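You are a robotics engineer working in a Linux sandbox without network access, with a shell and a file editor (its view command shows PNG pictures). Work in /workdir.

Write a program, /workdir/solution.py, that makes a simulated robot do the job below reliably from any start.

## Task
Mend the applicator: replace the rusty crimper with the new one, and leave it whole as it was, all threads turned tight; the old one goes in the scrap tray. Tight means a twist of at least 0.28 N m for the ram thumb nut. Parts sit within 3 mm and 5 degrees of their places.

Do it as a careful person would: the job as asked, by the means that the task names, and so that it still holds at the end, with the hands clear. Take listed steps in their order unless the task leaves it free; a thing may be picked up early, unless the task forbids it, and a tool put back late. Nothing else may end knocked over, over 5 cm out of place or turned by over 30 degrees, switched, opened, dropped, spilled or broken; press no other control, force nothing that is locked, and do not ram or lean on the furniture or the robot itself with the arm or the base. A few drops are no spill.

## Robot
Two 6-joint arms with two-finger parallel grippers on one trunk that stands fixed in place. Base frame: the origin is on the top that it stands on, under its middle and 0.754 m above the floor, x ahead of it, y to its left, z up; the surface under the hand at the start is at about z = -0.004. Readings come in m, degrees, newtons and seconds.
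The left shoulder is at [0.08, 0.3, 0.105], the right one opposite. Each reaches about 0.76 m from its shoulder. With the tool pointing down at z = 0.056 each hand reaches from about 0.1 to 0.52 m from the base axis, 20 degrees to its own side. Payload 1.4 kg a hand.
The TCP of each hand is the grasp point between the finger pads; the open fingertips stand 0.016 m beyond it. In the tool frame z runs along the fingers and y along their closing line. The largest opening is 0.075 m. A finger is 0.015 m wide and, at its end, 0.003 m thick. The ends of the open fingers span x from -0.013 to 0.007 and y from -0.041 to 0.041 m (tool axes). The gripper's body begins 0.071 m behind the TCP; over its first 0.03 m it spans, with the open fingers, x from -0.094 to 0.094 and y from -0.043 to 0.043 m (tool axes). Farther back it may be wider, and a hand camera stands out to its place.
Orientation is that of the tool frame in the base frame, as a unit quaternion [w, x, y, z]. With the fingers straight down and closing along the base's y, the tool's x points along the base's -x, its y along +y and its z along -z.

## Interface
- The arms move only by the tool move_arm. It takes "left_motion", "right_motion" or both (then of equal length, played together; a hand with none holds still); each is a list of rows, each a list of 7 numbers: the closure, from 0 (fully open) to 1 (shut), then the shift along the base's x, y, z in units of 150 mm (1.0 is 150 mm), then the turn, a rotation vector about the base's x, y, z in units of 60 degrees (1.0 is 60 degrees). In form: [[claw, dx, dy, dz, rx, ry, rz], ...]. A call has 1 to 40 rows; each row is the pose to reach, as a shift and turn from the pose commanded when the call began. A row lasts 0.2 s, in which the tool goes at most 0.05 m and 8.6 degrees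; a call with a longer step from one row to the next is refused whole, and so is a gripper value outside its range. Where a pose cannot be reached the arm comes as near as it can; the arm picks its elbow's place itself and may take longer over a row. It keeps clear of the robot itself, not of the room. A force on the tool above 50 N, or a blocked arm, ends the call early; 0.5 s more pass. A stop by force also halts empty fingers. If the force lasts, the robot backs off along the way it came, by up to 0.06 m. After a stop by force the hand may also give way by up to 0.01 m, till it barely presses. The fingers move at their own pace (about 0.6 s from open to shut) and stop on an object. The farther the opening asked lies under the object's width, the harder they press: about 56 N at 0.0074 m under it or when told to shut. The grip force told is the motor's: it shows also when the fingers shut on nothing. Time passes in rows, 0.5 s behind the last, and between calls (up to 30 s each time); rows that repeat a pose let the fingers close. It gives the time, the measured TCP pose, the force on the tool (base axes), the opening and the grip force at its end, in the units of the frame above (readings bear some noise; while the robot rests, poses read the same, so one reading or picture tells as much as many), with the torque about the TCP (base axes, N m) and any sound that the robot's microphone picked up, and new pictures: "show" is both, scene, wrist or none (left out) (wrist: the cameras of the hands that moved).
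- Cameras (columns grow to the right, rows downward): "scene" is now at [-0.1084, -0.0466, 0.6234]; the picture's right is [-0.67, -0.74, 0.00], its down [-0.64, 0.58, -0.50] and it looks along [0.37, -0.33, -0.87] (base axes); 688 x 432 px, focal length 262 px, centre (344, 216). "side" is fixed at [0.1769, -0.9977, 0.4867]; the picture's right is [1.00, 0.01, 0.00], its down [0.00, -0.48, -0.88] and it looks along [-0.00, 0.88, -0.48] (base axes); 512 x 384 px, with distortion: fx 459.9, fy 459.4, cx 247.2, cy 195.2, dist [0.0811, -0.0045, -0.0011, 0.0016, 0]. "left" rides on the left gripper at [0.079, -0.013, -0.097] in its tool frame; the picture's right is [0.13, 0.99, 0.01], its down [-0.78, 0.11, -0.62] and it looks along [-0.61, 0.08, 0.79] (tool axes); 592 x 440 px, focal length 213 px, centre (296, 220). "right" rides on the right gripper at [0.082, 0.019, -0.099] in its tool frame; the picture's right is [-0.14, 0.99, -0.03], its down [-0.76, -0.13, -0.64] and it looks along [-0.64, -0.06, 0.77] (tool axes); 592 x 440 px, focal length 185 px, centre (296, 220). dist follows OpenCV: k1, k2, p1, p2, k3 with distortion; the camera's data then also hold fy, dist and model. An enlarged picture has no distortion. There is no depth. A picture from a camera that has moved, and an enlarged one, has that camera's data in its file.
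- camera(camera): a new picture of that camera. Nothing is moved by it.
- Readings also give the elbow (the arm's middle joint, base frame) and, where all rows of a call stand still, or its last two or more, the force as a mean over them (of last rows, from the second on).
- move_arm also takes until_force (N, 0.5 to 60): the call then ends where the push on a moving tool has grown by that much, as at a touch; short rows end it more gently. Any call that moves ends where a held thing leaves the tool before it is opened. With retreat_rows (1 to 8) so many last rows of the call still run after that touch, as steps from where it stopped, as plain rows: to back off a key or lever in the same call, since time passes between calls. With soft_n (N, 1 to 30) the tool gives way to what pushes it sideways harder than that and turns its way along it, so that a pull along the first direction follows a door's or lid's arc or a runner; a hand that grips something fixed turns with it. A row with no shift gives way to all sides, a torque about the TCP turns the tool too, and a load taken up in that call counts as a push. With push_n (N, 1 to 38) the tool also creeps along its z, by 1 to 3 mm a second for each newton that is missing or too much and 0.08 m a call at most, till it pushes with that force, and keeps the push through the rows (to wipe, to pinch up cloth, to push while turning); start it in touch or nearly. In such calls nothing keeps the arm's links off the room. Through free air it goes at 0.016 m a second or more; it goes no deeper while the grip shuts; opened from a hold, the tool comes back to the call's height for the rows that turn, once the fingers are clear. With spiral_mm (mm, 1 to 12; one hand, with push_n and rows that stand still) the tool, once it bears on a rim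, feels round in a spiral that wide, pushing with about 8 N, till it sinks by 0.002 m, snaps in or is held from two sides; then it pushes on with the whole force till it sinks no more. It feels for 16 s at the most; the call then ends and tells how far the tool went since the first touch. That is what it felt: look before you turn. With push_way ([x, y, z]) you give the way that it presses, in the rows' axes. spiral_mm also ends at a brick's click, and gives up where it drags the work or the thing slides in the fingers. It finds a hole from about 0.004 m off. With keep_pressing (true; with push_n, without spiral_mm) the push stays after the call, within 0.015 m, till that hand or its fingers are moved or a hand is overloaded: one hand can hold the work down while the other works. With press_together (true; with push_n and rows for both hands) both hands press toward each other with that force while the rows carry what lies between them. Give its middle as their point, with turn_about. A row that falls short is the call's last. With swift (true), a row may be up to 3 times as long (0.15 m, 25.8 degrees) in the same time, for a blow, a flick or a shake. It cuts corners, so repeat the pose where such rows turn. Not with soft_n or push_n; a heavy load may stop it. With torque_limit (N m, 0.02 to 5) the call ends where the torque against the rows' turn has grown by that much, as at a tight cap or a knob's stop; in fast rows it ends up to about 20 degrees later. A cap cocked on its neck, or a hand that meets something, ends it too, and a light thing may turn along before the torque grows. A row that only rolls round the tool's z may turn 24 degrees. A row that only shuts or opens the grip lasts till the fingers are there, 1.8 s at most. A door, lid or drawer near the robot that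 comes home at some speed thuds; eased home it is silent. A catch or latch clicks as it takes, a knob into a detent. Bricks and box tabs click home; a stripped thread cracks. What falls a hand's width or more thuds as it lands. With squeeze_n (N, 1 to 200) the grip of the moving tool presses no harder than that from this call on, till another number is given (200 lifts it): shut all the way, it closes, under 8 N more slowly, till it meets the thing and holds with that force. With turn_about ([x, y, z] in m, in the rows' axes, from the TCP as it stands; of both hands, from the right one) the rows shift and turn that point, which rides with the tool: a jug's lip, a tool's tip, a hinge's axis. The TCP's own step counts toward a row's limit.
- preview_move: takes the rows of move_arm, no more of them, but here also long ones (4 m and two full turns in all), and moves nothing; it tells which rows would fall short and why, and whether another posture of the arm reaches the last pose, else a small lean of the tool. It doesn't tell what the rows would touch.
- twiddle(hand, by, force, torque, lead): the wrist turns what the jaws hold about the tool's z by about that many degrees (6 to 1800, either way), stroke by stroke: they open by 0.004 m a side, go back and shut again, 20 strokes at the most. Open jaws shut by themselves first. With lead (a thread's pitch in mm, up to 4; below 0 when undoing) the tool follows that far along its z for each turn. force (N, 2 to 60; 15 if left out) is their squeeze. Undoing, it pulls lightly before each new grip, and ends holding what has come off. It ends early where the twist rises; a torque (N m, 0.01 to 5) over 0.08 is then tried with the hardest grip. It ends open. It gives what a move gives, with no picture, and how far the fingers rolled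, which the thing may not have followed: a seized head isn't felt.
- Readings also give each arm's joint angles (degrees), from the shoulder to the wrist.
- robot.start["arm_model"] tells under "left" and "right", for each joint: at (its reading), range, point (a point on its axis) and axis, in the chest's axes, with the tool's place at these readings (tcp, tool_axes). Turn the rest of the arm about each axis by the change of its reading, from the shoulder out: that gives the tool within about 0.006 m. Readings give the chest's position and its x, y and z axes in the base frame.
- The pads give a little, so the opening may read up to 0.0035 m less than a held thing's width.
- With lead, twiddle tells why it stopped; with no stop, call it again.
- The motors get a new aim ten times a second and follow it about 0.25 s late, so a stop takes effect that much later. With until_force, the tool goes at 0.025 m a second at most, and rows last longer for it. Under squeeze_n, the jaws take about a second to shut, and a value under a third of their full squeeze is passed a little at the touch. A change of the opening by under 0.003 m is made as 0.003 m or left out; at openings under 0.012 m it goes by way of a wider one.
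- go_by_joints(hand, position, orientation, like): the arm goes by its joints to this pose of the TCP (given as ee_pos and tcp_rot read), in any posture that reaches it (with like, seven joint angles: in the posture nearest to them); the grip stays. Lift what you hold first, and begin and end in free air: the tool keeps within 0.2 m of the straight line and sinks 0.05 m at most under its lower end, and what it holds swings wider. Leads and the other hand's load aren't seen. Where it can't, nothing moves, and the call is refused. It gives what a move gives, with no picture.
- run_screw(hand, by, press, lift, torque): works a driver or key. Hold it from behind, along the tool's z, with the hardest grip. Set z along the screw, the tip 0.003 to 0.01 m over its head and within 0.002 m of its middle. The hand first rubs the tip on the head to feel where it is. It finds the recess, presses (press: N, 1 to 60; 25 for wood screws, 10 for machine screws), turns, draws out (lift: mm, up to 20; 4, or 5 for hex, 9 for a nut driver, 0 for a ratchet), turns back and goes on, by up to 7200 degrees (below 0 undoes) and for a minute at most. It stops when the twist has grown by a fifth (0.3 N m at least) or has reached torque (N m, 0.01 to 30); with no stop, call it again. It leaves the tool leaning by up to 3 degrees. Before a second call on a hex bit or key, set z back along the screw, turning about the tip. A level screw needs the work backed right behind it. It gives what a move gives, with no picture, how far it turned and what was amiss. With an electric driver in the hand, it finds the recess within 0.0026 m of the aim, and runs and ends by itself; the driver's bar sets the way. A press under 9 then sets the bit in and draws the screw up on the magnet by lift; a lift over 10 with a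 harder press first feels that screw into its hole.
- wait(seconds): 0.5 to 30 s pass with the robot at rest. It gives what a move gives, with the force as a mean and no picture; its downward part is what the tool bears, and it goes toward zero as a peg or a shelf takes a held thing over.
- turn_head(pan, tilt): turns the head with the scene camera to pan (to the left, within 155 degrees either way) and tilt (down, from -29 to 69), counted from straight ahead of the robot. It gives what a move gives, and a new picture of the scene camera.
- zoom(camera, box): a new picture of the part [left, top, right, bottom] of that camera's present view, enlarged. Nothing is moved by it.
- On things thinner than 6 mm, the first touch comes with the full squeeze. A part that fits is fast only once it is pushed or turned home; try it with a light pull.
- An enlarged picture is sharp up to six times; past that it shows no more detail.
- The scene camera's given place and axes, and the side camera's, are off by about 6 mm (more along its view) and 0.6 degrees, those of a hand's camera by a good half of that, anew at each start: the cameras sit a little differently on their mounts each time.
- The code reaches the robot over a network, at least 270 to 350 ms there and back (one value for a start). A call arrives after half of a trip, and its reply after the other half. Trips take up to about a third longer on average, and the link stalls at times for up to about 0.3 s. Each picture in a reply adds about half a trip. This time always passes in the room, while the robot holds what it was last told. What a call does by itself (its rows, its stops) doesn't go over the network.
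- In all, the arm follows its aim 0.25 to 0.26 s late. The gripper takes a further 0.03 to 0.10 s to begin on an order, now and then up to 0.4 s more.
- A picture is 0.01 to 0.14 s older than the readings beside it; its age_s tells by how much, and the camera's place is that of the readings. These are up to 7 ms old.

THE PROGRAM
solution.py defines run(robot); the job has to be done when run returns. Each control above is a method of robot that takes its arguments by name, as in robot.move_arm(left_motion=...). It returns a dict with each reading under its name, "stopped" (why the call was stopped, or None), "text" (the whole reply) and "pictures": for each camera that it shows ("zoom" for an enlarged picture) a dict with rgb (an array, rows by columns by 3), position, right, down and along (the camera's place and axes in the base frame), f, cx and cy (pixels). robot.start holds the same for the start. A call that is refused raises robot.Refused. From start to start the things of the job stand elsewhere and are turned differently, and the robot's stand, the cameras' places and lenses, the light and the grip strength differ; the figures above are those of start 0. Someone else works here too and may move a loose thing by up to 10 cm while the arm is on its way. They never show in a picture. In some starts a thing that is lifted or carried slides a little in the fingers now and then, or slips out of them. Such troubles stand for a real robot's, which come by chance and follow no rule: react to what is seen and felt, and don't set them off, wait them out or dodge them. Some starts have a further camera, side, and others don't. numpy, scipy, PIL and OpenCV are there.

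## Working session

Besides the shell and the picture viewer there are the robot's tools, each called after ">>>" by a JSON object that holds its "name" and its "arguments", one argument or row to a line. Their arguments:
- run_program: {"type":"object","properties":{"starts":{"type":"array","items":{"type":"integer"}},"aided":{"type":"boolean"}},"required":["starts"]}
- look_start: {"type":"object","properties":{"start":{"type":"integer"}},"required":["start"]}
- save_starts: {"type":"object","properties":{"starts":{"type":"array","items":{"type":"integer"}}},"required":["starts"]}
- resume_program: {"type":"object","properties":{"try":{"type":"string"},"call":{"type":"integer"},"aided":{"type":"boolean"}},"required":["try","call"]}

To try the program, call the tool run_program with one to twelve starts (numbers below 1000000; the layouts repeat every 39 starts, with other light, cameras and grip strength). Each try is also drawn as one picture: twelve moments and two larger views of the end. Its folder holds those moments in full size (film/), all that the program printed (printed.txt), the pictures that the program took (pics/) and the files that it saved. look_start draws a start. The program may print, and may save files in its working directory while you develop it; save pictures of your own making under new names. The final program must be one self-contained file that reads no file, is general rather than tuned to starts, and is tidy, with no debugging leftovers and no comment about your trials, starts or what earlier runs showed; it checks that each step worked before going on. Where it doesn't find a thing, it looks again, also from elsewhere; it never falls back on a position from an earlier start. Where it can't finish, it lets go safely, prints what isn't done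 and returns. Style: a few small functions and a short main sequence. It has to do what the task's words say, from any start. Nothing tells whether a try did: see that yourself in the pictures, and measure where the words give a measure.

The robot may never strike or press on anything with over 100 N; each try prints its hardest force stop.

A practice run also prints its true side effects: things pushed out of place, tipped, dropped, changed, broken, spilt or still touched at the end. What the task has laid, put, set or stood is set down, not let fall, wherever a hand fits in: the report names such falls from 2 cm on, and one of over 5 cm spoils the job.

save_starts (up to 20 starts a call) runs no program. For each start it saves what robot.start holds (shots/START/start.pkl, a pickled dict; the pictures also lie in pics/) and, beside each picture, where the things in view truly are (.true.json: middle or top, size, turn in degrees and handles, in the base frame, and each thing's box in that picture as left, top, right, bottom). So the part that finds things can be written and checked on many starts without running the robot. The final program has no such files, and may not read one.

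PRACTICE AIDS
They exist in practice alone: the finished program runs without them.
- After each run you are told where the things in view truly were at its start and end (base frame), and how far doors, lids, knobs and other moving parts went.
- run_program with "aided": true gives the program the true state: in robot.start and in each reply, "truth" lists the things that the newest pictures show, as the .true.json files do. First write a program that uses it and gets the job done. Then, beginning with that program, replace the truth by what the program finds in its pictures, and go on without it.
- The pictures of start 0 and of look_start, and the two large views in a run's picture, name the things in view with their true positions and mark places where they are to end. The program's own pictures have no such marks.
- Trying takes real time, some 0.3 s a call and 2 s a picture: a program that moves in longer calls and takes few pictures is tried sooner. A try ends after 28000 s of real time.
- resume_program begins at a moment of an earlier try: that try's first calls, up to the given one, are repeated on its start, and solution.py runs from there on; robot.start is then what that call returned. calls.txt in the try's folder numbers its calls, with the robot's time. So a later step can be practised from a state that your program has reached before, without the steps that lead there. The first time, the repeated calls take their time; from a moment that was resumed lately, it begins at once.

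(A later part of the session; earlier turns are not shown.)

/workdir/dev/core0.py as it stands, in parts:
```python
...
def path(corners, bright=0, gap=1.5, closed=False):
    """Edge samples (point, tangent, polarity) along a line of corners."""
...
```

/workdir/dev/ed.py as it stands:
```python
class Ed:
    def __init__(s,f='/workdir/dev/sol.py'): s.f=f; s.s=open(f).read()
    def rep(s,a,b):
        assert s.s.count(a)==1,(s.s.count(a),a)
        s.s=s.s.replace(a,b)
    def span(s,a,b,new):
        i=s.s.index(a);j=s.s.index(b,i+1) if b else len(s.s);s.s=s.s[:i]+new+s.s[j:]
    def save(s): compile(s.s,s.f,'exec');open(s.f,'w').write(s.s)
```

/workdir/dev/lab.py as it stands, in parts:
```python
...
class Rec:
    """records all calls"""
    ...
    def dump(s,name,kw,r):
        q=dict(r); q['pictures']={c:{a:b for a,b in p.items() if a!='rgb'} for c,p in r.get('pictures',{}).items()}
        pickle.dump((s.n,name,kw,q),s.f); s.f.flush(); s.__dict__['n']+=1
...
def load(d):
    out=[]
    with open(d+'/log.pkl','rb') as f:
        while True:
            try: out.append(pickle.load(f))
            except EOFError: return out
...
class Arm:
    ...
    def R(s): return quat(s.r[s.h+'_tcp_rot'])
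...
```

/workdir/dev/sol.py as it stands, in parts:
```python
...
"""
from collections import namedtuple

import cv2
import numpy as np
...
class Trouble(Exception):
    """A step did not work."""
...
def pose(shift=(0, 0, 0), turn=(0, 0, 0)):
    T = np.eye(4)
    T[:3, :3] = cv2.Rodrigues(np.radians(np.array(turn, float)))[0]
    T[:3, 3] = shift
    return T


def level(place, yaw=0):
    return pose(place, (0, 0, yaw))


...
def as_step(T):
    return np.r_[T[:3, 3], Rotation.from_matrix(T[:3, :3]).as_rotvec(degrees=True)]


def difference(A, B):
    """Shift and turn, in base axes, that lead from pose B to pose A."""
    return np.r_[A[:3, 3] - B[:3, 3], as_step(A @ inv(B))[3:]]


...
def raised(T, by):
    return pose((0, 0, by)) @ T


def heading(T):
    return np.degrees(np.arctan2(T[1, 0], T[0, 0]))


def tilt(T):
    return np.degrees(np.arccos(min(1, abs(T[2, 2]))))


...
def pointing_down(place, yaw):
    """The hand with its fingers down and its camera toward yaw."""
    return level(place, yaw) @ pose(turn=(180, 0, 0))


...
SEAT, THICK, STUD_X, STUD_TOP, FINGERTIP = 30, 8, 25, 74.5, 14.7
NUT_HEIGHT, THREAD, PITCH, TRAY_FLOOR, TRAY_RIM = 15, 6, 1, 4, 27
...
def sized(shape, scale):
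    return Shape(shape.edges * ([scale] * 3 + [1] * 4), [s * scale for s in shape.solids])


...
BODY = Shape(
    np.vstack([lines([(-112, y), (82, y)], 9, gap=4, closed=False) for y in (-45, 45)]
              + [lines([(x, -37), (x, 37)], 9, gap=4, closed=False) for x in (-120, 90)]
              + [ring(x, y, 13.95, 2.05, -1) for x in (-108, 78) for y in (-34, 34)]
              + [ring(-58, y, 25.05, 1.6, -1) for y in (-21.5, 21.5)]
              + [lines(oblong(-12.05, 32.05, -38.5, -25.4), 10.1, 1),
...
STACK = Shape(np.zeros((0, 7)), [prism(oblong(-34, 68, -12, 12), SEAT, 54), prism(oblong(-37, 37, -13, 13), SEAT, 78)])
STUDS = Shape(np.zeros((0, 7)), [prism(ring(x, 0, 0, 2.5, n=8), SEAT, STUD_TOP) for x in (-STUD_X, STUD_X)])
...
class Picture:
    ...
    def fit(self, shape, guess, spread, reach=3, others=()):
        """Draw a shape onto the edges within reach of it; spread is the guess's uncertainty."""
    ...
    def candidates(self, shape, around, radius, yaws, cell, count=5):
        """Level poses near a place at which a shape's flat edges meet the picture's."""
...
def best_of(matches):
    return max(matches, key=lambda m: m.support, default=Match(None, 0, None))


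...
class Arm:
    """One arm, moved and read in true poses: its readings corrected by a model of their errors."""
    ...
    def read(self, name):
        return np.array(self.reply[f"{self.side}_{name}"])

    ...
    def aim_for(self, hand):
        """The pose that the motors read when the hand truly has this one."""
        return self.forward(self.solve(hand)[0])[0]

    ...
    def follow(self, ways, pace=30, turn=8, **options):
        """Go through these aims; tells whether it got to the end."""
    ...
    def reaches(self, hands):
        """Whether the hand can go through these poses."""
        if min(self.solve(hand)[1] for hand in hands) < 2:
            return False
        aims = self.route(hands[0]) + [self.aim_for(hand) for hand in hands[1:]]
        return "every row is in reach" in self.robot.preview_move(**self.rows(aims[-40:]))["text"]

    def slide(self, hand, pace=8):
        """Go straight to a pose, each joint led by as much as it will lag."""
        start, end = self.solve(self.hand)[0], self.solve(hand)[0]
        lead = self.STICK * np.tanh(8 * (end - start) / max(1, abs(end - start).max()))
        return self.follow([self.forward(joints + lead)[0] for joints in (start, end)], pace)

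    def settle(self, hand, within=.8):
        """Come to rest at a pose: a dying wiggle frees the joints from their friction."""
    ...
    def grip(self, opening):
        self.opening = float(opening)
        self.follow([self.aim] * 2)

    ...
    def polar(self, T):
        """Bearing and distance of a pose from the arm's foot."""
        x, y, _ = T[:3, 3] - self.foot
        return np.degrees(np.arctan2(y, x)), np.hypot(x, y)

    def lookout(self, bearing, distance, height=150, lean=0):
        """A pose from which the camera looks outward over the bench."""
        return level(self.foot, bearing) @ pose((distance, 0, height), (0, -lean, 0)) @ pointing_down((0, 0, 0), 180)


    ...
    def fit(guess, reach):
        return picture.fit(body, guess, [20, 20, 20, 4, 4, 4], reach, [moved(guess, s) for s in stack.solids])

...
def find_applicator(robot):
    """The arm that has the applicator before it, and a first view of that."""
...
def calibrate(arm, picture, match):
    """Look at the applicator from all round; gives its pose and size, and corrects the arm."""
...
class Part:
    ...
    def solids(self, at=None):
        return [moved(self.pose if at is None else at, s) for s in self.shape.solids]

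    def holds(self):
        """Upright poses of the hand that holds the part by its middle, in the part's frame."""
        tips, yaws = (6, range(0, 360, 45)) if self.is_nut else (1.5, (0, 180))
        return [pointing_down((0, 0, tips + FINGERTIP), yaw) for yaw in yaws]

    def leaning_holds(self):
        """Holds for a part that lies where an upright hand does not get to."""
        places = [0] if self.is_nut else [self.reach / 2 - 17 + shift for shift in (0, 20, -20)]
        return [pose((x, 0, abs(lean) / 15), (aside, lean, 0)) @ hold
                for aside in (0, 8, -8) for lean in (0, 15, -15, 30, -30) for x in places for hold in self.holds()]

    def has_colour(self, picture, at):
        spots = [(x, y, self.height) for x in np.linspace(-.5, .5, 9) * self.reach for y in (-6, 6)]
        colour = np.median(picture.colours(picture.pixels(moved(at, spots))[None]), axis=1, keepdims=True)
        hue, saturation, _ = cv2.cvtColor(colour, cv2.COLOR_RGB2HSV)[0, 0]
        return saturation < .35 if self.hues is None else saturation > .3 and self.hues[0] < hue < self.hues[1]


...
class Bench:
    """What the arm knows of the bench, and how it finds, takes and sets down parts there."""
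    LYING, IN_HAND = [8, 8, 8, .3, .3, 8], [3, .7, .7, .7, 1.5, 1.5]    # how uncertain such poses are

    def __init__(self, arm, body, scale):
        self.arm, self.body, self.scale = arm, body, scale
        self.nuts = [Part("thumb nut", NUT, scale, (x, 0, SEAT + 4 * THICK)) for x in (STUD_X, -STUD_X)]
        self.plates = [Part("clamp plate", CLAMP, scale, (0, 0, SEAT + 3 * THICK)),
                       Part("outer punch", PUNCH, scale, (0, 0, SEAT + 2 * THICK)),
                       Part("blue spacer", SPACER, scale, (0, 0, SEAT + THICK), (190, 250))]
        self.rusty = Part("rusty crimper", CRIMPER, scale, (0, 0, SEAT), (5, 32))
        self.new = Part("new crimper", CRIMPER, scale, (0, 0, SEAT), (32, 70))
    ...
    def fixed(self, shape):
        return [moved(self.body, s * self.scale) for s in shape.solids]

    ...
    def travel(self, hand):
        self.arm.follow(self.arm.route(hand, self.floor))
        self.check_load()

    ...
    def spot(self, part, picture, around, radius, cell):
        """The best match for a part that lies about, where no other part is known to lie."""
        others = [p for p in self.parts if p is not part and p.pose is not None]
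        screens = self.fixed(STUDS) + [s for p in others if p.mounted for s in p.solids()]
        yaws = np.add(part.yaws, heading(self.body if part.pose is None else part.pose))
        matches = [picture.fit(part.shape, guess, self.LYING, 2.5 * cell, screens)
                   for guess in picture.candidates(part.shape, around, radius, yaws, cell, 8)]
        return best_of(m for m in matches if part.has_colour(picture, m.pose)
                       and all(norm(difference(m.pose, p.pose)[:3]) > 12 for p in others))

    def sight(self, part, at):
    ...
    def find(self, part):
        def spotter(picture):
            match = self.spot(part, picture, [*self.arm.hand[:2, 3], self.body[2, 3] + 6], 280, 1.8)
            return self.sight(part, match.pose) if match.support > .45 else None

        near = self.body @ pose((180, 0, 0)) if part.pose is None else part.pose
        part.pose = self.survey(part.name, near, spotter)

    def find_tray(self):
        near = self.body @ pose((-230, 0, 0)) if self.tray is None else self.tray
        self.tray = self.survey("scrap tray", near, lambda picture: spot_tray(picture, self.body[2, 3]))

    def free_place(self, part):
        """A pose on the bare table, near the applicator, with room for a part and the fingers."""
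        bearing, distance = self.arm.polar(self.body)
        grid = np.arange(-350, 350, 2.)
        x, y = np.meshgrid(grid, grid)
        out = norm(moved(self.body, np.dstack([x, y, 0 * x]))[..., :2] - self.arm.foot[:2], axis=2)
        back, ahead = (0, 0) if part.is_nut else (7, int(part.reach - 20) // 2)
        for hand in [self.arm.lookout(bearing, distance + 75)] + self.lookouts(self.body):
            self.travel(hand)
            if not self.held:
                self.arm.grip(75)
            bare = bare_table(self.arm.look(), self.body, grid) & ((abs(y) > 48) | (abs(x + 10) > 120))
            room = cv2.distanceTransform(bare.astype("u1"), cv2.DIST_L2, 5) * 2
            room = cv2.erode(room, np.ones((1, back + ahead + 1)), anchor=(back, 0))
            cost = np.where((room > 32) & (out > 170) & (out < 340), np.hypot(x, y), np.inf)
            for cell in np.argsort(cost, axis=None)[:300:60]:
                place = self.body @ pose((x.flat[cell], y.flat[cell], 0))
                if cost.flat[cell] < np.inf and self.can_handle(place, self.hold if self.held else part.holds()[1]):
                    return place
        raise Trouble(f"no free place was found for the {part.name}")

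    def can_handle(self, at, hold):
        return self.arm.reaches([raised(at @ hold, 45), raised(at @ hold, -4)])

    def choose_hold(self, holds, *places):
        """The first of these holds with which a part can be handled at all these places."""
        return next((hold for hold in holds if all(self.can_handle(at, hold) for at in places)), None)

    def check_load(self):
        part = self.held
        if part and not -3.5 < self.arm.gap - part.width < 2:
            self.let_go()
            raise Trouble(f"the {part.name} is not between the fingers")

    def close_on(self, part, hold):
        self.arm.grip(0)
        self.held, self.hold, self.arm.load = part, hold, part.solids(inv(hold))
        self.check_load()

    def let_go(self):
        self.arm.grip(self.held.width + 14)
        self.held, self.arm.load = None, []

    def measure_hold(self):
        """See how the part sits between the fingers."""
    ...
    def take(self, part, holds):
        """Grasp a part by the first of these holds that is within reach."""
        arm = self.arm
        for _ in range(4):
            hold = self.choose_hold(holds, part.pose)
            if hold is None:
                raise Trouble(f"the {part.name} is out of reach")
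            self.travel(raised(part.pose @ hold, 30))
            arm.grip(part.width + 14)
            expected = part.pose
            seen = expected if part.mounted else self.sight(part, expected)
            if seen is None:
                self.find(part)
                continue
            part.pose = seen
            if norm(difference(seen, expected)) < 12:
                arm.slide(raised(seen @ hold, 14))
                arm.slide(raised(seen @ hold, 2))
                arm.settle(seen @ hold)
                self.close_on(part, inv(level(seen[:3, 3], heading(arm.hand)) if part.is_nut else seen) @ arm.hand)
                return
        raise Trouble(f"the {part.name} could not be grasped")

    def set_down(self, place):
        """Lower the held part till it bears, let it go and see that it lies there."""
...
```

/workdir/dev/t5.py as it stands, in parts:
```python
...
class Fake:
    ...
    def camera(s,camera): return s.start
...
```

View /workdir/dev/m.png

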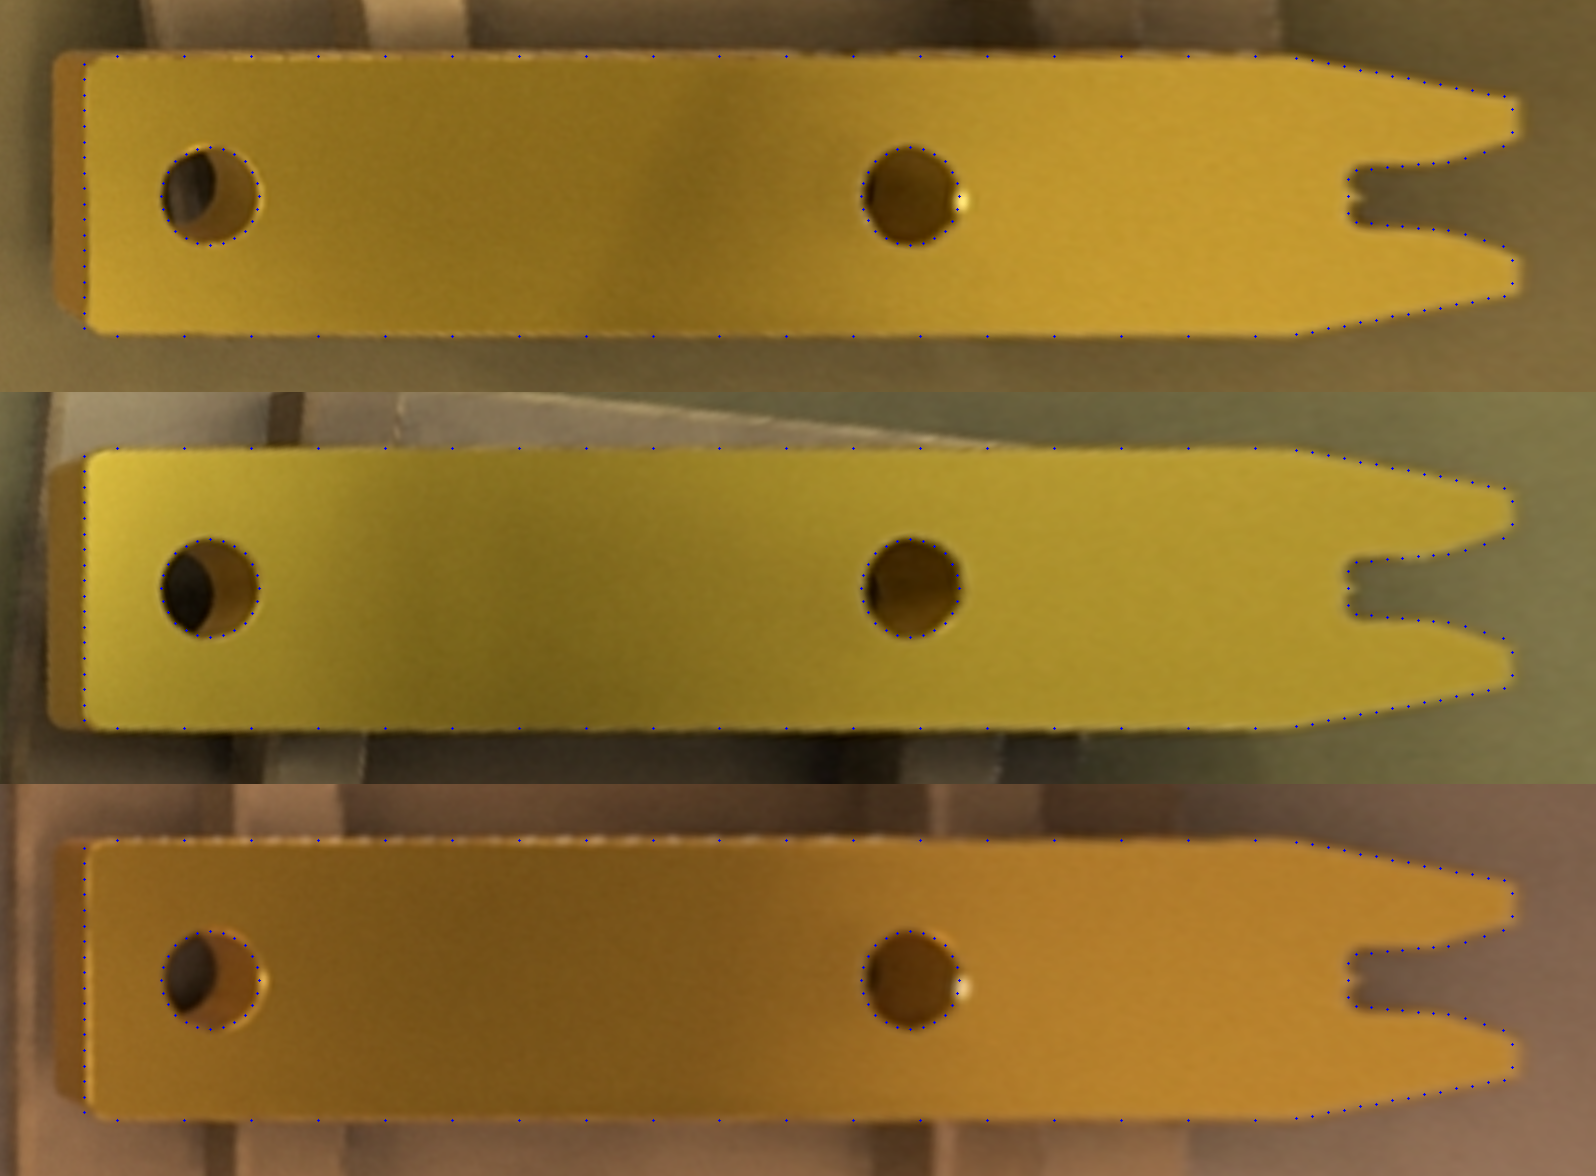

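```bash
cd /workdir/dev && python3 - <<'EOF'
from ed import Ed
e=Ed()
e.span("    def leaning_holds(self):","    def has_colour",'''    def leaning_holds(self):
        """Holds for a part that lies where an upright hand does not get to, the plainest first."""
        ways = product([0] if self.is_nut else (0, 25, -26), (0, 15, -15, 30, -30, 38, -38), (0, 10, -10, 20, -20))
        ways = sorted(ways, key=lambda way: np.abs(way) @ [.5, 1, 4])
        return [pose((x, 0, abs(lean) / 20), (aside, 0, 0)) @ pose(turn=(0, lean, 0)) @ hold
                for x, lean, aside in ways for hold in self.holds()]

''')
e.rep("from collections import namedtuple\n","from collections import namedtuple\nfrom itertools import product\n")
e.rep('''        tips, yaws = (6, range(0, 360, 45)) if self.is_nut else (1.5, (0, 180))
''','''        tips, yaws = (6, (180, 0, 270, 225, 315)) if self.is_nut else (1.5, (180, 0))
''')
e.rep("part.holds()[1]","part.holds()[0]")
e.rep('''        matches = [picture.fit(part.shape, guess, self.LYING, 2.5 * cell, screens)
                   for guess in picture.candidates(part.shape, around, radius, yaws, cell, 8)]
        return best_of(m for m in matches if part.has_colour(picture, m.pose)
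                       and all(norm(difference(m.pose, p.pose)[:3]) > 12 for p in others))
''','''        guesses = [guess for dz in (-5, 5) for guess in
                   picture.candidates(part.shape, np.add(around, (0, 0, dz)), radius, yaws, cell)]
        matches = [picture.fit(part.shape, g, self.LYING, n * cell, screens) for g in guesses for n in (2, 4)]
        best = best_of(m for m in matches if part.has_colour(picture, m.pose)
                       and all(norm(difference(m.pose, p.pose)[:3]) > 12 for p in others))
        if best.support and best.pose[2, 3] - self.body[2, 3] < 5 and part.is_nut:
            guess = level((*best.pose[:2, 3], self.body[2, 3]), heading(best.pose))
            return picture.fit(part.shape, guess, self.ON_TABLE, 5, screens)
        return best
''')
e.rep('''    LYING, IN_HAND = [8, 8, 8, .3, .3, 8], [3, .7, .7, .7, 1.5, 1.5]    # how uncertain such poses are
''','''    # How uncertain a part's pose is, along and about its axes.
    LYING, ON_TABLE, IN_HAND = [8, 8, 8, .3, .3, 8], [8, 8, .5, .3, .3, 8], [3, .7, .7, .7, 1.5, 1.5]
''')
e.rep('''                self.close_on(part, inv(level(seen[:3, 3], heading(arm.hand)) if part.is_nut else seen) @ arm.hand)
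''','''                self.close_on(part, inv(seen) @ arm.hand)
''')
e.rep('''        self.held, self.hold, self.arm.load = part, hold, part.solids(inv(hold))
''','''        self.held, self.hold, self.arm.load = part, hold, part.solids(inv(hold))
''')
e.rep('''        if part and not -3.5 < self.arm.gap - part.width < 2:
            self.let_go()
''','''        if part and not -3.5 < self.arm.gap - part.width < 2.5:
            part.pose = part.pose if part.mounted else level(self.arm.hand[:3, 3] * [1, 1, 0], heading(part.pose))
            self.let_go()
''')
e.s+='''

# ---------------------------------------------------------------- the job

class Repair(Bench):
    """The steps of the repair. Each can be begun anew after a mishap."""
    SEATED, TIGHT = .42, .6    # N m: the twist that tells a nut has come down, and the final one

    def see_body(self):
        """The applicator's pose as the camera sees it from here."""
        picture = self.arm.look(self.fixed(BODY))
        match = picture.fit(sized(BODY, self.scale), self.body, [1, 1, 1, .3, .3, .3], 3, self.fixed(STACK))
        return level(match.pose[:3, 3], heading(match.pose)) if match.support > .75 else self.body

    def over_studs(self, part, by):
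        """How far above its seat a part is when it clears the studs by so much."""
        return STUD_TOP * self.scale + by - part.home[2, 3]

    def rise_of(self, part):
        """How far above its seat the camera sees a part on the studs; None if it is not there."""
        seat = self.see_body() @ part.home
        picture = self.arm.look(part.solids(seat), 25)
        screens = self.fixed(STUDS) + [s for n in self.nuts if n.mounted and n is not part for s in n.solids()]
        match = best_of(picture.fit(part.shape, raised(seat, z), [.5, .5, 4, .5, .5, 1], 2, screens)
                        for z in np.arange(0, self.over_studs(part, 0), 3))
        return match.pose[2, 3] - seat[2, 3] if match.support > .5 else None

    def lift_off(self, part):
        """Draw the held part straight up off the studs."""
        hand, top = self.arm.hand, self.over_studs(part, 10)
        self.arm.slide(raised(hand, top), 5)
        self.check_load()
        if self.arm.hand[2, 3] < hand[2, 3] + top - 7:
            self.arm.slide(hand)
            self.let_go()
            raise Trouble(f"the {part.name} does not come off")
        part.mounted = False

    def lower_on(self, part, depth):
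        """Lead the held part onto the studs, down to so far above its seat."""
        arm, top = self.arm, self.over_studs(part, 0)
        self.travel(raised(self.body @ part.home @ self.hold, top + 10))
        for nudge in ((0, 0), (0, 0), (1.5, 0), (-1.5, 0)):
            if not self.measure_hold() or tilt(self.hold) > 12:
                break
            hand = self.see_body() @ part.home @ pose((*nudge, 0)) @ self.hold
            arm.settle(raised(hand, top + 4), .7)
            arm.slide(raised(hand, top - 7), 2)
            self.check_load()
            if arm.hand[2, 3] < hand[2, 3] + top - 3.5:
                arm.slide(raised(hand, depth - 3), 4)
                self.check_load()
                if arm.hand[2, 3] < hand[2, 3] + depth + 3:
                    part.pose, part.mounted = self.body @ part.home, True
                    return
            else:    # it stands on the studs' tips, which tells how high it sits in the fingers
                self.hold = raised(self.hold, arm.hand[2, 3] - hand[2, 3] - top)
            arm.slide(raised(self.body @ part.home @ self.hold, top + 8))
            self.check_load()
        self.set_down(self.free_place(part))
        raise Trouble(f"the {part.name} did not go onto the studs")

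    def stroke(self, nut, rise, span):
        """Poses of the hand round a nut on its stud, anticlockwise for a span above zero."""
        seat = self.body @ nut.home
        place = seat[:3, 3] + nut.holds()[0][:3, 3] + [0, 0, rise]
        return [pointing_down(place, self.arm.polar(seat)[0] + 180 + a) for a in np.linspace(-span, span, 11) / 2]

    def widest_stroke(self, nut):
        for span in (230, 190, 140, 90):
            if self.arm.reaches(self.stroke(nut, -3, span)):
                return span
        raise Trouble("there is no room to turn the thumb nut")

    def turn(self, hands, pace=8, **options):
        """Turn the hand through these poses; gives by how many turns it got on."""
        arm = self.arm
        arm.follow([arm.aim_for(hand) for hand in hands], turn=pace, swift=pace > 8, **options)
        middle = heading(hands[len(hands) // 2]) - 180
        return abs((heading(arm.hand) - middle) % 360 - (heading(hands[0]) - middle) % 360) / 360

    def grip_anew(self, nut, hands):
        """Let go of a nut on its stud, and take it again at the beginning of this stroke."""
        self.let_go()
        here = int(np.argmin([norm(difference(hand, self.arm.hand)) for hand in hands]))
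        self.turn(hands[here::-1], 24)
        self.arm.settle(hands[0], 1.2)
        self.close_on(nut, self.hold)

    def unscrew(self, nut):
        """Undo a nut stroke by stroke, till a light pull lifts it."""
        arm, span, turns = self.arm, self.widest_stroke(nut), 0
        hands = self.stroke(nut, 0, span)
        self.travel(raised(hands[0], 28))
        arm.grip(nut.width + 14)
        arm.settle(raised(hands[0], 20), 2)
        arm.settle(hands[0], 1.2)
        self.close_on(nut, nut.holds()[0])
        for _ in range(int((THREAD / PITCH + 3) * 360 / span)):
            turns += self.turn(hands)
            if turns > 2:
                self.hold = inv(raised(self.body @ nut.home, THREAD)) @ arm.hand
                before = arm.hand
                arm.slide(raised(before, 11))
                self.check_load()
                if arm.hand[2, 3] > before[2, 3] + 7:
                    arm.slide(raised(before, 25))
                    nut.mounted = False
                    return self.check_load()
                arm.slide(before)
            hands = self.stroke(nut, min(turns * PITCH, THREAD), span)
            self.grip_anew(nut, hands)
        self.let_go()
        raise Trouble("the thumb nut does not come off")

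    def screw_down(self, nut):
        """Run the held nut down its stud and turn it tight."""
        arm, span, turns = self.arm, self.widest_stroke(nut), 0
        hands = [self.body @ nut.home @ level((0, 0, THREAD - 3), -a) @ self.hold for a in range(0, 91, 15)]
        for _ in range(int((THREAD / PITCH + 3) * 360 / span)):
            turns += self.turn(hands, torque_limit=self.SEATED)
            seated = arm.reply["stopped"]
            hands = self.stroke(nut, max(THREAD - turns * PITCH, 0), -span)
            self.grip_anew(nut, hands)
            if seated:
                turns += self.turn(hands[:3], 1.5, torque_limit=self.TIGHT)
                if "torque" in (arm.reply["stopped"] or ""):
                    return True
                hands = hands[2:]
        return False

    def pick_up(self, part, goal=None):
        """Get a part into the hand, so that it can be brought to the goal."""
        if self.held is part:
            return
        if part.mounted and part.is_nut:
            return self.unscrew(part)
        holds = [hold for hold in part.holds() if goal is None or self.can_handle(goal, hold)]
        if not part.mounted and self.choose_hold(holds, part.pose) is None:
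            self.take(part, part.leaning_holds())
            self.set_down(self.free_place(part))
        self.take(part, holds)
        if part.mounted:
            self.lift_off(part)

    def lay_aside(self, part):
        place = self.free_place(part)
        self.pick_up(part, place)
        if part.is_nut:
            self.hold = level((0, 0, 0), 180 - heading(self.hold)) @ self.hold
        self.set_down(place)

    def scrap(self, part):
        """Lay a part into the scrap tray."""
        def places():
            return [self.tray @ level((0, 0, 0), yaw) @ pose((-17 * self.scale, 0, 0)) for yaw in (0, 180)]

        self.pick_up(part)
        self.find_tray()
        place = next((p for p in places() if self.can_handle(p, self.hold)), None)
        if place is None:
            raise Trouble("the scrap tray is out of reach")
        self.set_down(place)

    def mount(self, part):
        """Put a part back on the studs, a nut turned tight, and see that it sits on its seat."""
        self.pick_up(part, self.body @ part.home)
        if part.is_nut:
            yaw = self.arm.polar(self.body @ part.home)[0] + 225 - heading(self.body)
            self.hold = level((0, 0, 0), yaw - heading(self.hold)) @ self.hold
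        self.lower_on(part, THREAD * part.is_nut)
        tight = not part.is_nut or self.screw_down(part)
        self.let_go()
        self.arm.slide(raised(self.arm.hand, 28), 12)
        rise = self.rise_of(part)
        if not tight or rise is None or rise > 2:
            raise Trouble(f"the {part.name} is not home")

    def withdraw(self):
        """Put down what is still held, and take the hand out of the way."""
        if self.held and not self.held.mounted:
            with suppress(Trouble):
                persist(lambda: self.held and self.set_down(self.free_place(self.held)))
        if self.held:
            self.let_go()
        self.travel(self.arm.lookout(self.arm.polar(self.body)[0] + 45, 200, 160))


def persist(action, *things):
    """Do a step, and begin it anew if it goes wrong."""
    for left in range(4, -1, -1):
        try:
            return action(*things)
        except Trouble as trouble:
            if not left:
                raise
            print(f"Trying again: {trouble}.")


def run(robot):
    job = None
    try:
        arm, picture, match = find_applicator(robot)
        job = Repair(arm, *calibrate(arm, picture, match))
        job.find(job.new)
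        job.find_tray()
        for part in job.nuts + job.plates:
            persist(job.lay_aside, part)
        persist(job.scrap, job.rusty)
        for part in [job.new] + job.plates[::-1] + job.nuts:
            persist(job.mount, part)
        print("The applicator is mended.")
    except Trouble as trouble:
        print(f"The repair is not finished: {trouble}.")
    if job:
        job.withdraw()
'''
e.rep("from itertools import product\n","from contextlib import suppress\nfrom itertools import product\n")
e.save()
EOF
cat > wrap.py <<'EOF'
import sys,pickle,time,functools; sys.path.insert(0,'/workdir/dev')
import numpy as np, cv2, sol
from sol import *
from lab import Rec,things
np.set_printoptions(precision=1,suppress=True,linewidth=220)
TAG=[''];LOG=open('trace.txt','w',buffering=1);R=[None];DEPTH=[0];T0=time.time()
def log(*a): print(f'{R[0].n-1:4d}'+'  '*DEPTH[0],*a,file=LOG)
_look=Arm.look
def look(self,*a,**k):
    p=_look(self,*a,**k); p.n=self.robot.n-1
    with open('looks.pkl','ab') as f: pickle.dump(dict(n=p.n,camera=p.camera,screens=p.screens,hand=p.camera@inv(self.mount),tag=TAG[0]),f)
    return p
Arm.look=look
def keep(arm,name,**more):
    d=dict(arm.__dict__);d.pop('robot');d['lens']=dict(d['lens']);d['reply']={k:v for k,v in d['reply'].items() if k!='pictures'};pickle.dump((d,more),open(name+'.pkl','wb'))
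def back(robot,f):
    R[0]=robot
    d,more=pickle.load(open(f,'rb'));arm=Arm.__new__(Arm);arm.__dict__.update(d);arm.robot=robot;return arm,more
def keepjob(job):
    d=dict(job.__dict__);d.pop('arm');keep(job.arm,f'job{R[0].n-1}',**d)
def backjob(robot,f):
    arm,d=back(robot,f);job=Repair.__new__(Repair);job.__dict__.update(d);job.arm=arm;return job
def brief(r): return ' | '.join(l for l in r['text'].split('\n') if not l.startswith(('left_','right_','chest','head','clock','left joints','right joints')))
def state(arm,ref=None): return f"{'' if ref is None else difference(arm.hand,ref)} F{arm.read('force')} Tz{arm.read('ft_torque')[2]} gap{arm.gap:.1f}"
def say(arm,tag,ref=None): print(tag,arm.robot.n-1,'t',arm.reply['clock'],state(arm,ref),brief(arm.reply))
def rel(s,T): return None if T is None else as_step(inv(s.body)@T)
def holdtxt(h): return f'{h[:3,3]} yaw {heading(h):.1f} tilt {tilt(h):.1f}'
def trace(cls,name,after=None,enter=False):
    if not hasattr(cls,name): return
    f=getattr(cls,name)
    @functools.wraps(f)
    def g(s,*a,**k):
        nm=name+' '+' '.join(x.name for x in a if isinstance(x,Part));old=TAG[0]
        if cls is not Arm and cls is not Picture: TAG[0]=nm
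        if enter:
            if DEPTH[0]==0 and isinstance(s,Bench): keepjob(s)
            log('>',nm,'t',s.arm.reply['clock'],'real',int(time.time()-T0));DEPTH[0]+=1
        try: r=f(s,*a,**k)
        except Trouble as e: log('!!',nm,e);raise
        finally: DEPTH[0]-=enter;TAG[0]=old
        t=after and after(s,r,*a)
        if t: log(nm,t)
        return r
    setattr(cls,name,g)
FITS=[]
trace(Picture,'fit',lambda s,r,*a:FITS.append(r.support))
def top(n): return '%.2f'%max(FITS[-n:])
trace(Arm,'follow',lambda s,r,*a:brief(s.reply)[:200].strip())
trace(Arm,'slide',lambda s,r,h,*a:state(s,h) if TAG[0].startswith(('lower_on','set_down','unscrew','lift_off','pull')) else None)
trace(Arm,'settle',lambda s,r,h,*a:state(s,h) if not TAG[0].startswith('grip_anew') else None)
trace(Bench,'spot',lambda s,r,p,pic,ar,rad,*a:f'r{rad} {r.support:.2f} {rel(s,r.pose)}')
trace(Bench,'find_tray',lambda s,r:str(rel(s,s.tray)),True)
trace(Bench,'free_place',lambda s,r,*a:str(rel(s,r)))
trace(Bench,'close_on',lambda s,r,*a:f'gap {s.arm.gap-a[0].width:.1f} {holdtxt(s.hold)}' if not TAG[0].startswith('grip_anew') else None)
trace(Bench,'measure_hold',lambda s,r,*a:f'{top(3)} {holdtxt(s.hold)}')
trace(Repair,'see_body',lambda s,r:f'{top(1)} {rel(s,r)}')
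trace(Repair,'rise_of',lambda s,r,*a:f'{r and round(r,1)} '+' '.join('%.2f'%x for x in FITS[-int(np.ceil(s.over_studs(a[0],0)/3)):][:4]))
trace(Repair,'turn',lambda s,r,h,*a:f'{r:.2f} {state(s.arm,h[-1])}' if not TAG[0].startswith('grip_anew') else None)
trace(Repair,'grip_anew')
for n in('find','take','set_down'): trace(Bench,n,None,True)
for n in('lift_off','lower_on','unscrew','screw_down','lay_aside','scrap','mount','withdraw'): trace(Repair,n,None,True)
def begin(robot):
    R[0]=Rec(robot);return R[0]
_cal=sol.calibrate
def cal(arm,*a):
    body,k=_cal(arm,*a);log(arm.side,'body',body[:3,3],round(heading(body),1),'k %.3f'%k,'off',arm.offsets);return body,k
sol.calibrate=cal
def whole(robot):
    import shutil;shutil.copy('/workdir/dev/sol.py','sol_used.py')
    sol.run(begin(robot));print('real',int(time.time()-T0))
EOF
cat > ../solution.py <<'EOF'
import sys; sys.path.insert(0,'/workdir/dev')
import wrap
def run(robot): wrap.whole(robot)
EOF
cp ../solution.py whole.py; cd /tmp && python3 -c "
import sys; sys.path.insert(0,'/workdir/dev'); import wrap"; cd /workdir
```

```text
(no output)
```

>>> {"name": "run_program", "arguments": {
  "starts": [2,0,1,17],
  "aided": true
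}}

```text
start 2: the program ran to its end; ended at 1788 s after 715 calls; force stops 0; side effects: none; picture: runs/016_start2/film.png
truly, at the start (base frame, m): crimper middle [0.302, 0.143, 0.01], turned 82.0 degrees; blue spacer middle [0.242, 0.331, 0.036], turned -92.0 degrees; outer punch middle [0.242, 0.317, 0.044], turned -92.0 degrees; clamp plate middle [0.242, 0.331, 0.052], turned -92.0 degrees; ram thumb nut middle [0.243, 0.356, 0.064], turned 61.0 degrees; ram thumb nut middle [0.242, 0.305, 0.065], turned 104.0 degrees; rusty crimper middle [0.242, 0.314, 0.028], turned -92.0 degrees; scrap tray top [0.119, 0.499, -0.003], turned -51.0 degrees; leaflet middle [0.521, 0.331, 0.121], turned -92.0 degrees; crimper rest middle [0.315, 0.13, -0.001], turned -108.0 degrees; anvils bin middle [0.607, -0.311, 0.051], turned -91.0 degrees; dowels bin middle [0.612, -0.149, 0.051], turned -91.0 degrees; scrap tray middle [0.119, 0.499, 0.007], turned -51.0 degrees; spacers bin middle [0.617, 0.013, 0.051], turned -92.0 degrees; guides bin middle [0.637, 0.624, 0.051], turned -92.0 degrees
truly, at the end (base frame, m): crimper middle [0.242, 0.313, 0.028], turned -92.0 degrees; blue spacer middle [0.243, 0.331, 0.036], turned -92.0 degrees; outer punch middle [0.243, 0.317, 0.044], turned -92.0 degrees; clamp plate middle [0.243, 0.331, 0.052], turned -92.0 degrees; ram thumb nut middle [0.243, 0.356, 0.064], turned 26.0 degrees; ram thumb nut middle [0.242, 0.305, 0.064], turned -139.0 degrees; rusty crimper middle [0.122, 0.5, 0.001], turned 129.0 degrees; scrap tray top [0.123, 0.5, -0.003], turned -51.0 degrees; scrap tray middle [0.123, 0.5, 0.007], turned -51.0 degrees; anvils bin middle [0.607, -0.311, 0.051], turned -91.0 degrees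; dowels bin middle [0.612, -0.149, 0.051], turned -91.0 degrees; leaflet middle [0.521, 0.331, 0.121], turned -92.0 degrees; crimper rest middle [0.315, 0.13, -0.001], turned -108.0 degrees; spacers bin middle [0.617, 0.013, 0.051], turned -92.0 degrees
Trying again: the new crimper is out of reach.
Trying again: the thumb nut is not home.
The applicator is mended.
real 1093

start 0: the program ran to its end; ended at 2339 s after 878 calls; force stops 0; side effects: none; picture: runs/016_start0/film.png
truly, at the start (base frame, m): crimper middle [0.174, -0.456, 0.014], turned -58.0 degrees; blue spacer middle [0.253, -0.33, 0.039], turned -84.0 degrees; outer punch middle [0.255, -0.344, 0.047], turned -84.0 degrees; clamp plate middle [0.253, -0.33, 0.055], turned -84.0 degrees; ram thumb nut middle [0.25, -0.304, 0.067], turned -84.0 degrees; ram thumb nut middle [0.256, -0.355, 0.067], turned 54.0 degrees; rusty crimper middle [0.255, -0.347, 0.03], turned -84.0 degrees; scrap tray top [0.215, -0.062, 0.0], turned -116.0 degrees; leaflet middle [0.52, -0.3, 0.129], turned -84.0 degrees; shims bin middle [0.568, 0.339, 0.056], turned -84.0 degrees; pawls bin middle [0.585, 0.178, 0.056], turned -84.0 degrees; crimper rest middle [0.167, -0.452, 0.003], turned -87.0 degrees; scrap tray middle [0.215, -0.062, 0.009], turned -116.0 degrees; guides bin middle [0.603, 0.017, 0.056], turned -84.0 degrees; washers bin middle [0.534, 0.647, 0.056], turned -83.0 degrees; spacers bin middle [0.669, -0.592, 0.056], turned -84.0 degrees
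truly, at the end (base frame, m): crimper middle [0.256, -0.347, 0.03], turned -84.0 degrees; blue spacer middle [0.253, -0.329, 0.039], turned -84.0 degrees; outer punch middle [0.255, -0.343, 0.047], turned -84.0 degrees; clamp plate middle [0.253, -0.33, 0.055], turned -84.0 degrees; ram thumb nut middle [0.25, -0.304, 0.067], turned -158.0 degrees; ram thumb nut middle [0.256, -0.355, 0.067], turned 109.0 degrees; rusty crimper middle [0.214, -0.065, 0.004], turned 64.0 degrees; scrap tray top [0.215, -0.062, 0.0], turned -116.0 degrees; scrap tray middle [0.215, -0.062, 0.009], turned -116.0 degrees; shims bin middle [0.568, 0.339, 0.056], turned -84.0 degrees; pawls bin middle [0.585, 0.178, 0.056], turned -84.0 degrees; leaflet middle [0.52, -0.3, 0.129], turned -84.0 degrees; crimper rest middle [0.167, -0.452, 0.003], turned -87.0 degrees; guides bin middle [0.603, 0.017, 0.056], turned -84.0 degrees; washers bin middle [0.534, 0.647, 0.056], turned -83.0 degrees
Trying again: the thumb nut is not home.
Trying again: the thumb nut is not home.
The applicator is mended.
real 1543

start 1: the program ran to its end; ended at 1884 s after 717 calls; force stops 0; side effects: none; picture: runs/016_start1/film.png
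truly, at the start (base frame, m): crimper middle [0.331, -0.053, 0.012], turned 66.0 degrees; blue spacer middle [0.253, 0.201, 0.039], turned -96.0 degrees; outer punch middle [0.252, 0.187, 0.047], turned -96.0 degrees; clamp plate middle [0.253, 0.201, 0.055], turned -96.0 degrees; ram thumb nut middle [0.255, 0.227, 0.068], turned -73.0 degrees; ram thumb nut middle [0.25, 0.175, 0.067], turned -96.0 degrees; rusty crimper middle [0.251, 0.184, 0.031], turned -96.0 degrees; scrap tray top [0.266, 0.465, 0.0], turned -135.0 degrees; leaflet middle [0.54, 0.169, 0.125], turned -98.0 degrees; dowels bin middle [0.59, -0.302, 0.06], turned -95.0 degrees; scrap tray middle [0.266, 0.465, 0.011], turned -135.0 degrees; anvils bin middle [0.575, -0.463, 0.06], turned -95.0 degrees; crimper rest middle [0.33, -0.061, 0.002], turned -120.0 degrees; spacers bin middle [0.606, -0.141, 0.06], turned -96.0 degrees; guides bin middle [0.666, 0.468, 0.06], turned -96.0 degrees
truly, at the end (base frame, m): crimper middle [0.251, 0.184, 0.031], turned -95.0 degrees; blue spacer middle [0.253, 0.201, 0.039], turned -95.0 degrees; outer punch middle [0.252, 0.187, 0.047], turned -96.0 degrees; clamp plate middle [0.253, 0.2, 0.055], turned -95.0 degrees; ram thumb nut middle [0.255, 0.227, 0.067], turned 23.0 degrees; ram thumb nut middle [0.25, 0.175, 0.067], turned -98.0 degrees; rusty crimper middle [0.264, 0.469, 0.004], turned 45.0 degrees; scrap tray top [0.264, 0.467, 0.0], turned -135.0 degrees; scrap tray middle [0.264, 0.467, 0.011], turned -135.0 degrees; dowels bin middle [0.59, -0.302, 0.06], turned -95.0 degrees; anvils bin middle [0.575, -0.463, 0.06], turned -95.0 degrees; crimper rest middle [0.33, -0.061, 0.002], turned -120.0 degrees; spacers bin middle [0.606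, -0.141, 0.06], turned -96.0 degrees; leaflet middle [0.54, 0.169, 0.125], turned -98.0 degrees
Trying again: the thumb nut is not home.
The applicator is mended.
real 1255

start 17: the program ran to its end; ended at 839 s after 700 calls; force stops 3, the hardest at 61 N; side effects: the hand isn't clear of ar new; picture: runs/016_start17/film.png
truly, at the start (base frame, m): crimper middle [0.153, 0.237, 0.015], turned -113.0 degrees; blue spacer middle [0.25, 0.332, 0.041], turned -92.0 degrees; outer punch middle [0.25, 0.317, 0.05], turned -92.0 degrees; clamp plate middle [0.25, 0.332, 0.058], turned -92.0 degrees; ram thumb nut middle [0.251, 0.358, 0.072], turned -147.0 degrees; ram thumb nut middle [0.249, 0.306, 0.071], turned 1.0 degrees; rusty crimper middle [0.249, 0.314, 0.033], turned -92.0 degrees; scrap tray top [0.34, 0.529, 0.001], turned -75.0 degrees; leaflet middle [0.526, 0.327, 0.122], turned -86.0 degrees; anvils bin middle [0.612, -0.311, 0.062], turned -91.0 degrees; scrap tray middle [0.34, 0.529, 0.01], turned -75.0 degrees; crimper rest middle [0.164, 0.232, 0.004], turned -80.0 degrees; dowels bin middle [0.618, -0.149, 0.062], turned -92.0 degrees; spacers bin middle [0.624, 0.013, 0.062], turned -93.0 degrees; guides bin middle [0.646, 0.624, 0.062], turned -93.0 degrees
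truly, at the end (base frame, m): crimper middle [0.146, 0.161, 0.004], turned -104.0 degrees; blue spacer middle [0.398, 0.227, 0.001], turned -92.0 degrees; outer punch middle [0.25, 0.148, 0.001], turned -92.0 degrees; clamp plate middle [0.338, 0.238, 0.001], turned -92.0 degrees; ram thumb nut middle [0.347, 0.393, 0.005], turned 149.0 degrees; ram thumb nut middle [0.344, 0.317, 0.005], turned 50.0 degrees; rusty crimper middle [0.336, 0.529, 0.005], turned 105.0 degrees; scrap tray top [0.343, 0.529, 0.001], turned -75.0 degrees; crimper rest middle [0.169, 0.214, 0.004], turned -23.0 degrees; anvils bin middle [0.612, -0.311, 0.062], turned -91.0 degrees; dowels bin middle [0.618, -0.149, 0.062], turned -92.0 degrees; scrap tray middle [0.343, 0.529, 0.01], turned -75.0 degrees; spacers bin middle [0.624, 0.013, 0.062], turned -93.0 degrees; leaflet middle [0.526, 0.327, 0.122], turned -86.0 degrees
Trying again: the hand did not get to its place.
Trying again: the hand did not get to its place.
Trying again: the new crimper is not between the fingers.
Trying again: the new crimper is out of reach.
The repair is not finished: the new crimper is out of reach.
real 675
```

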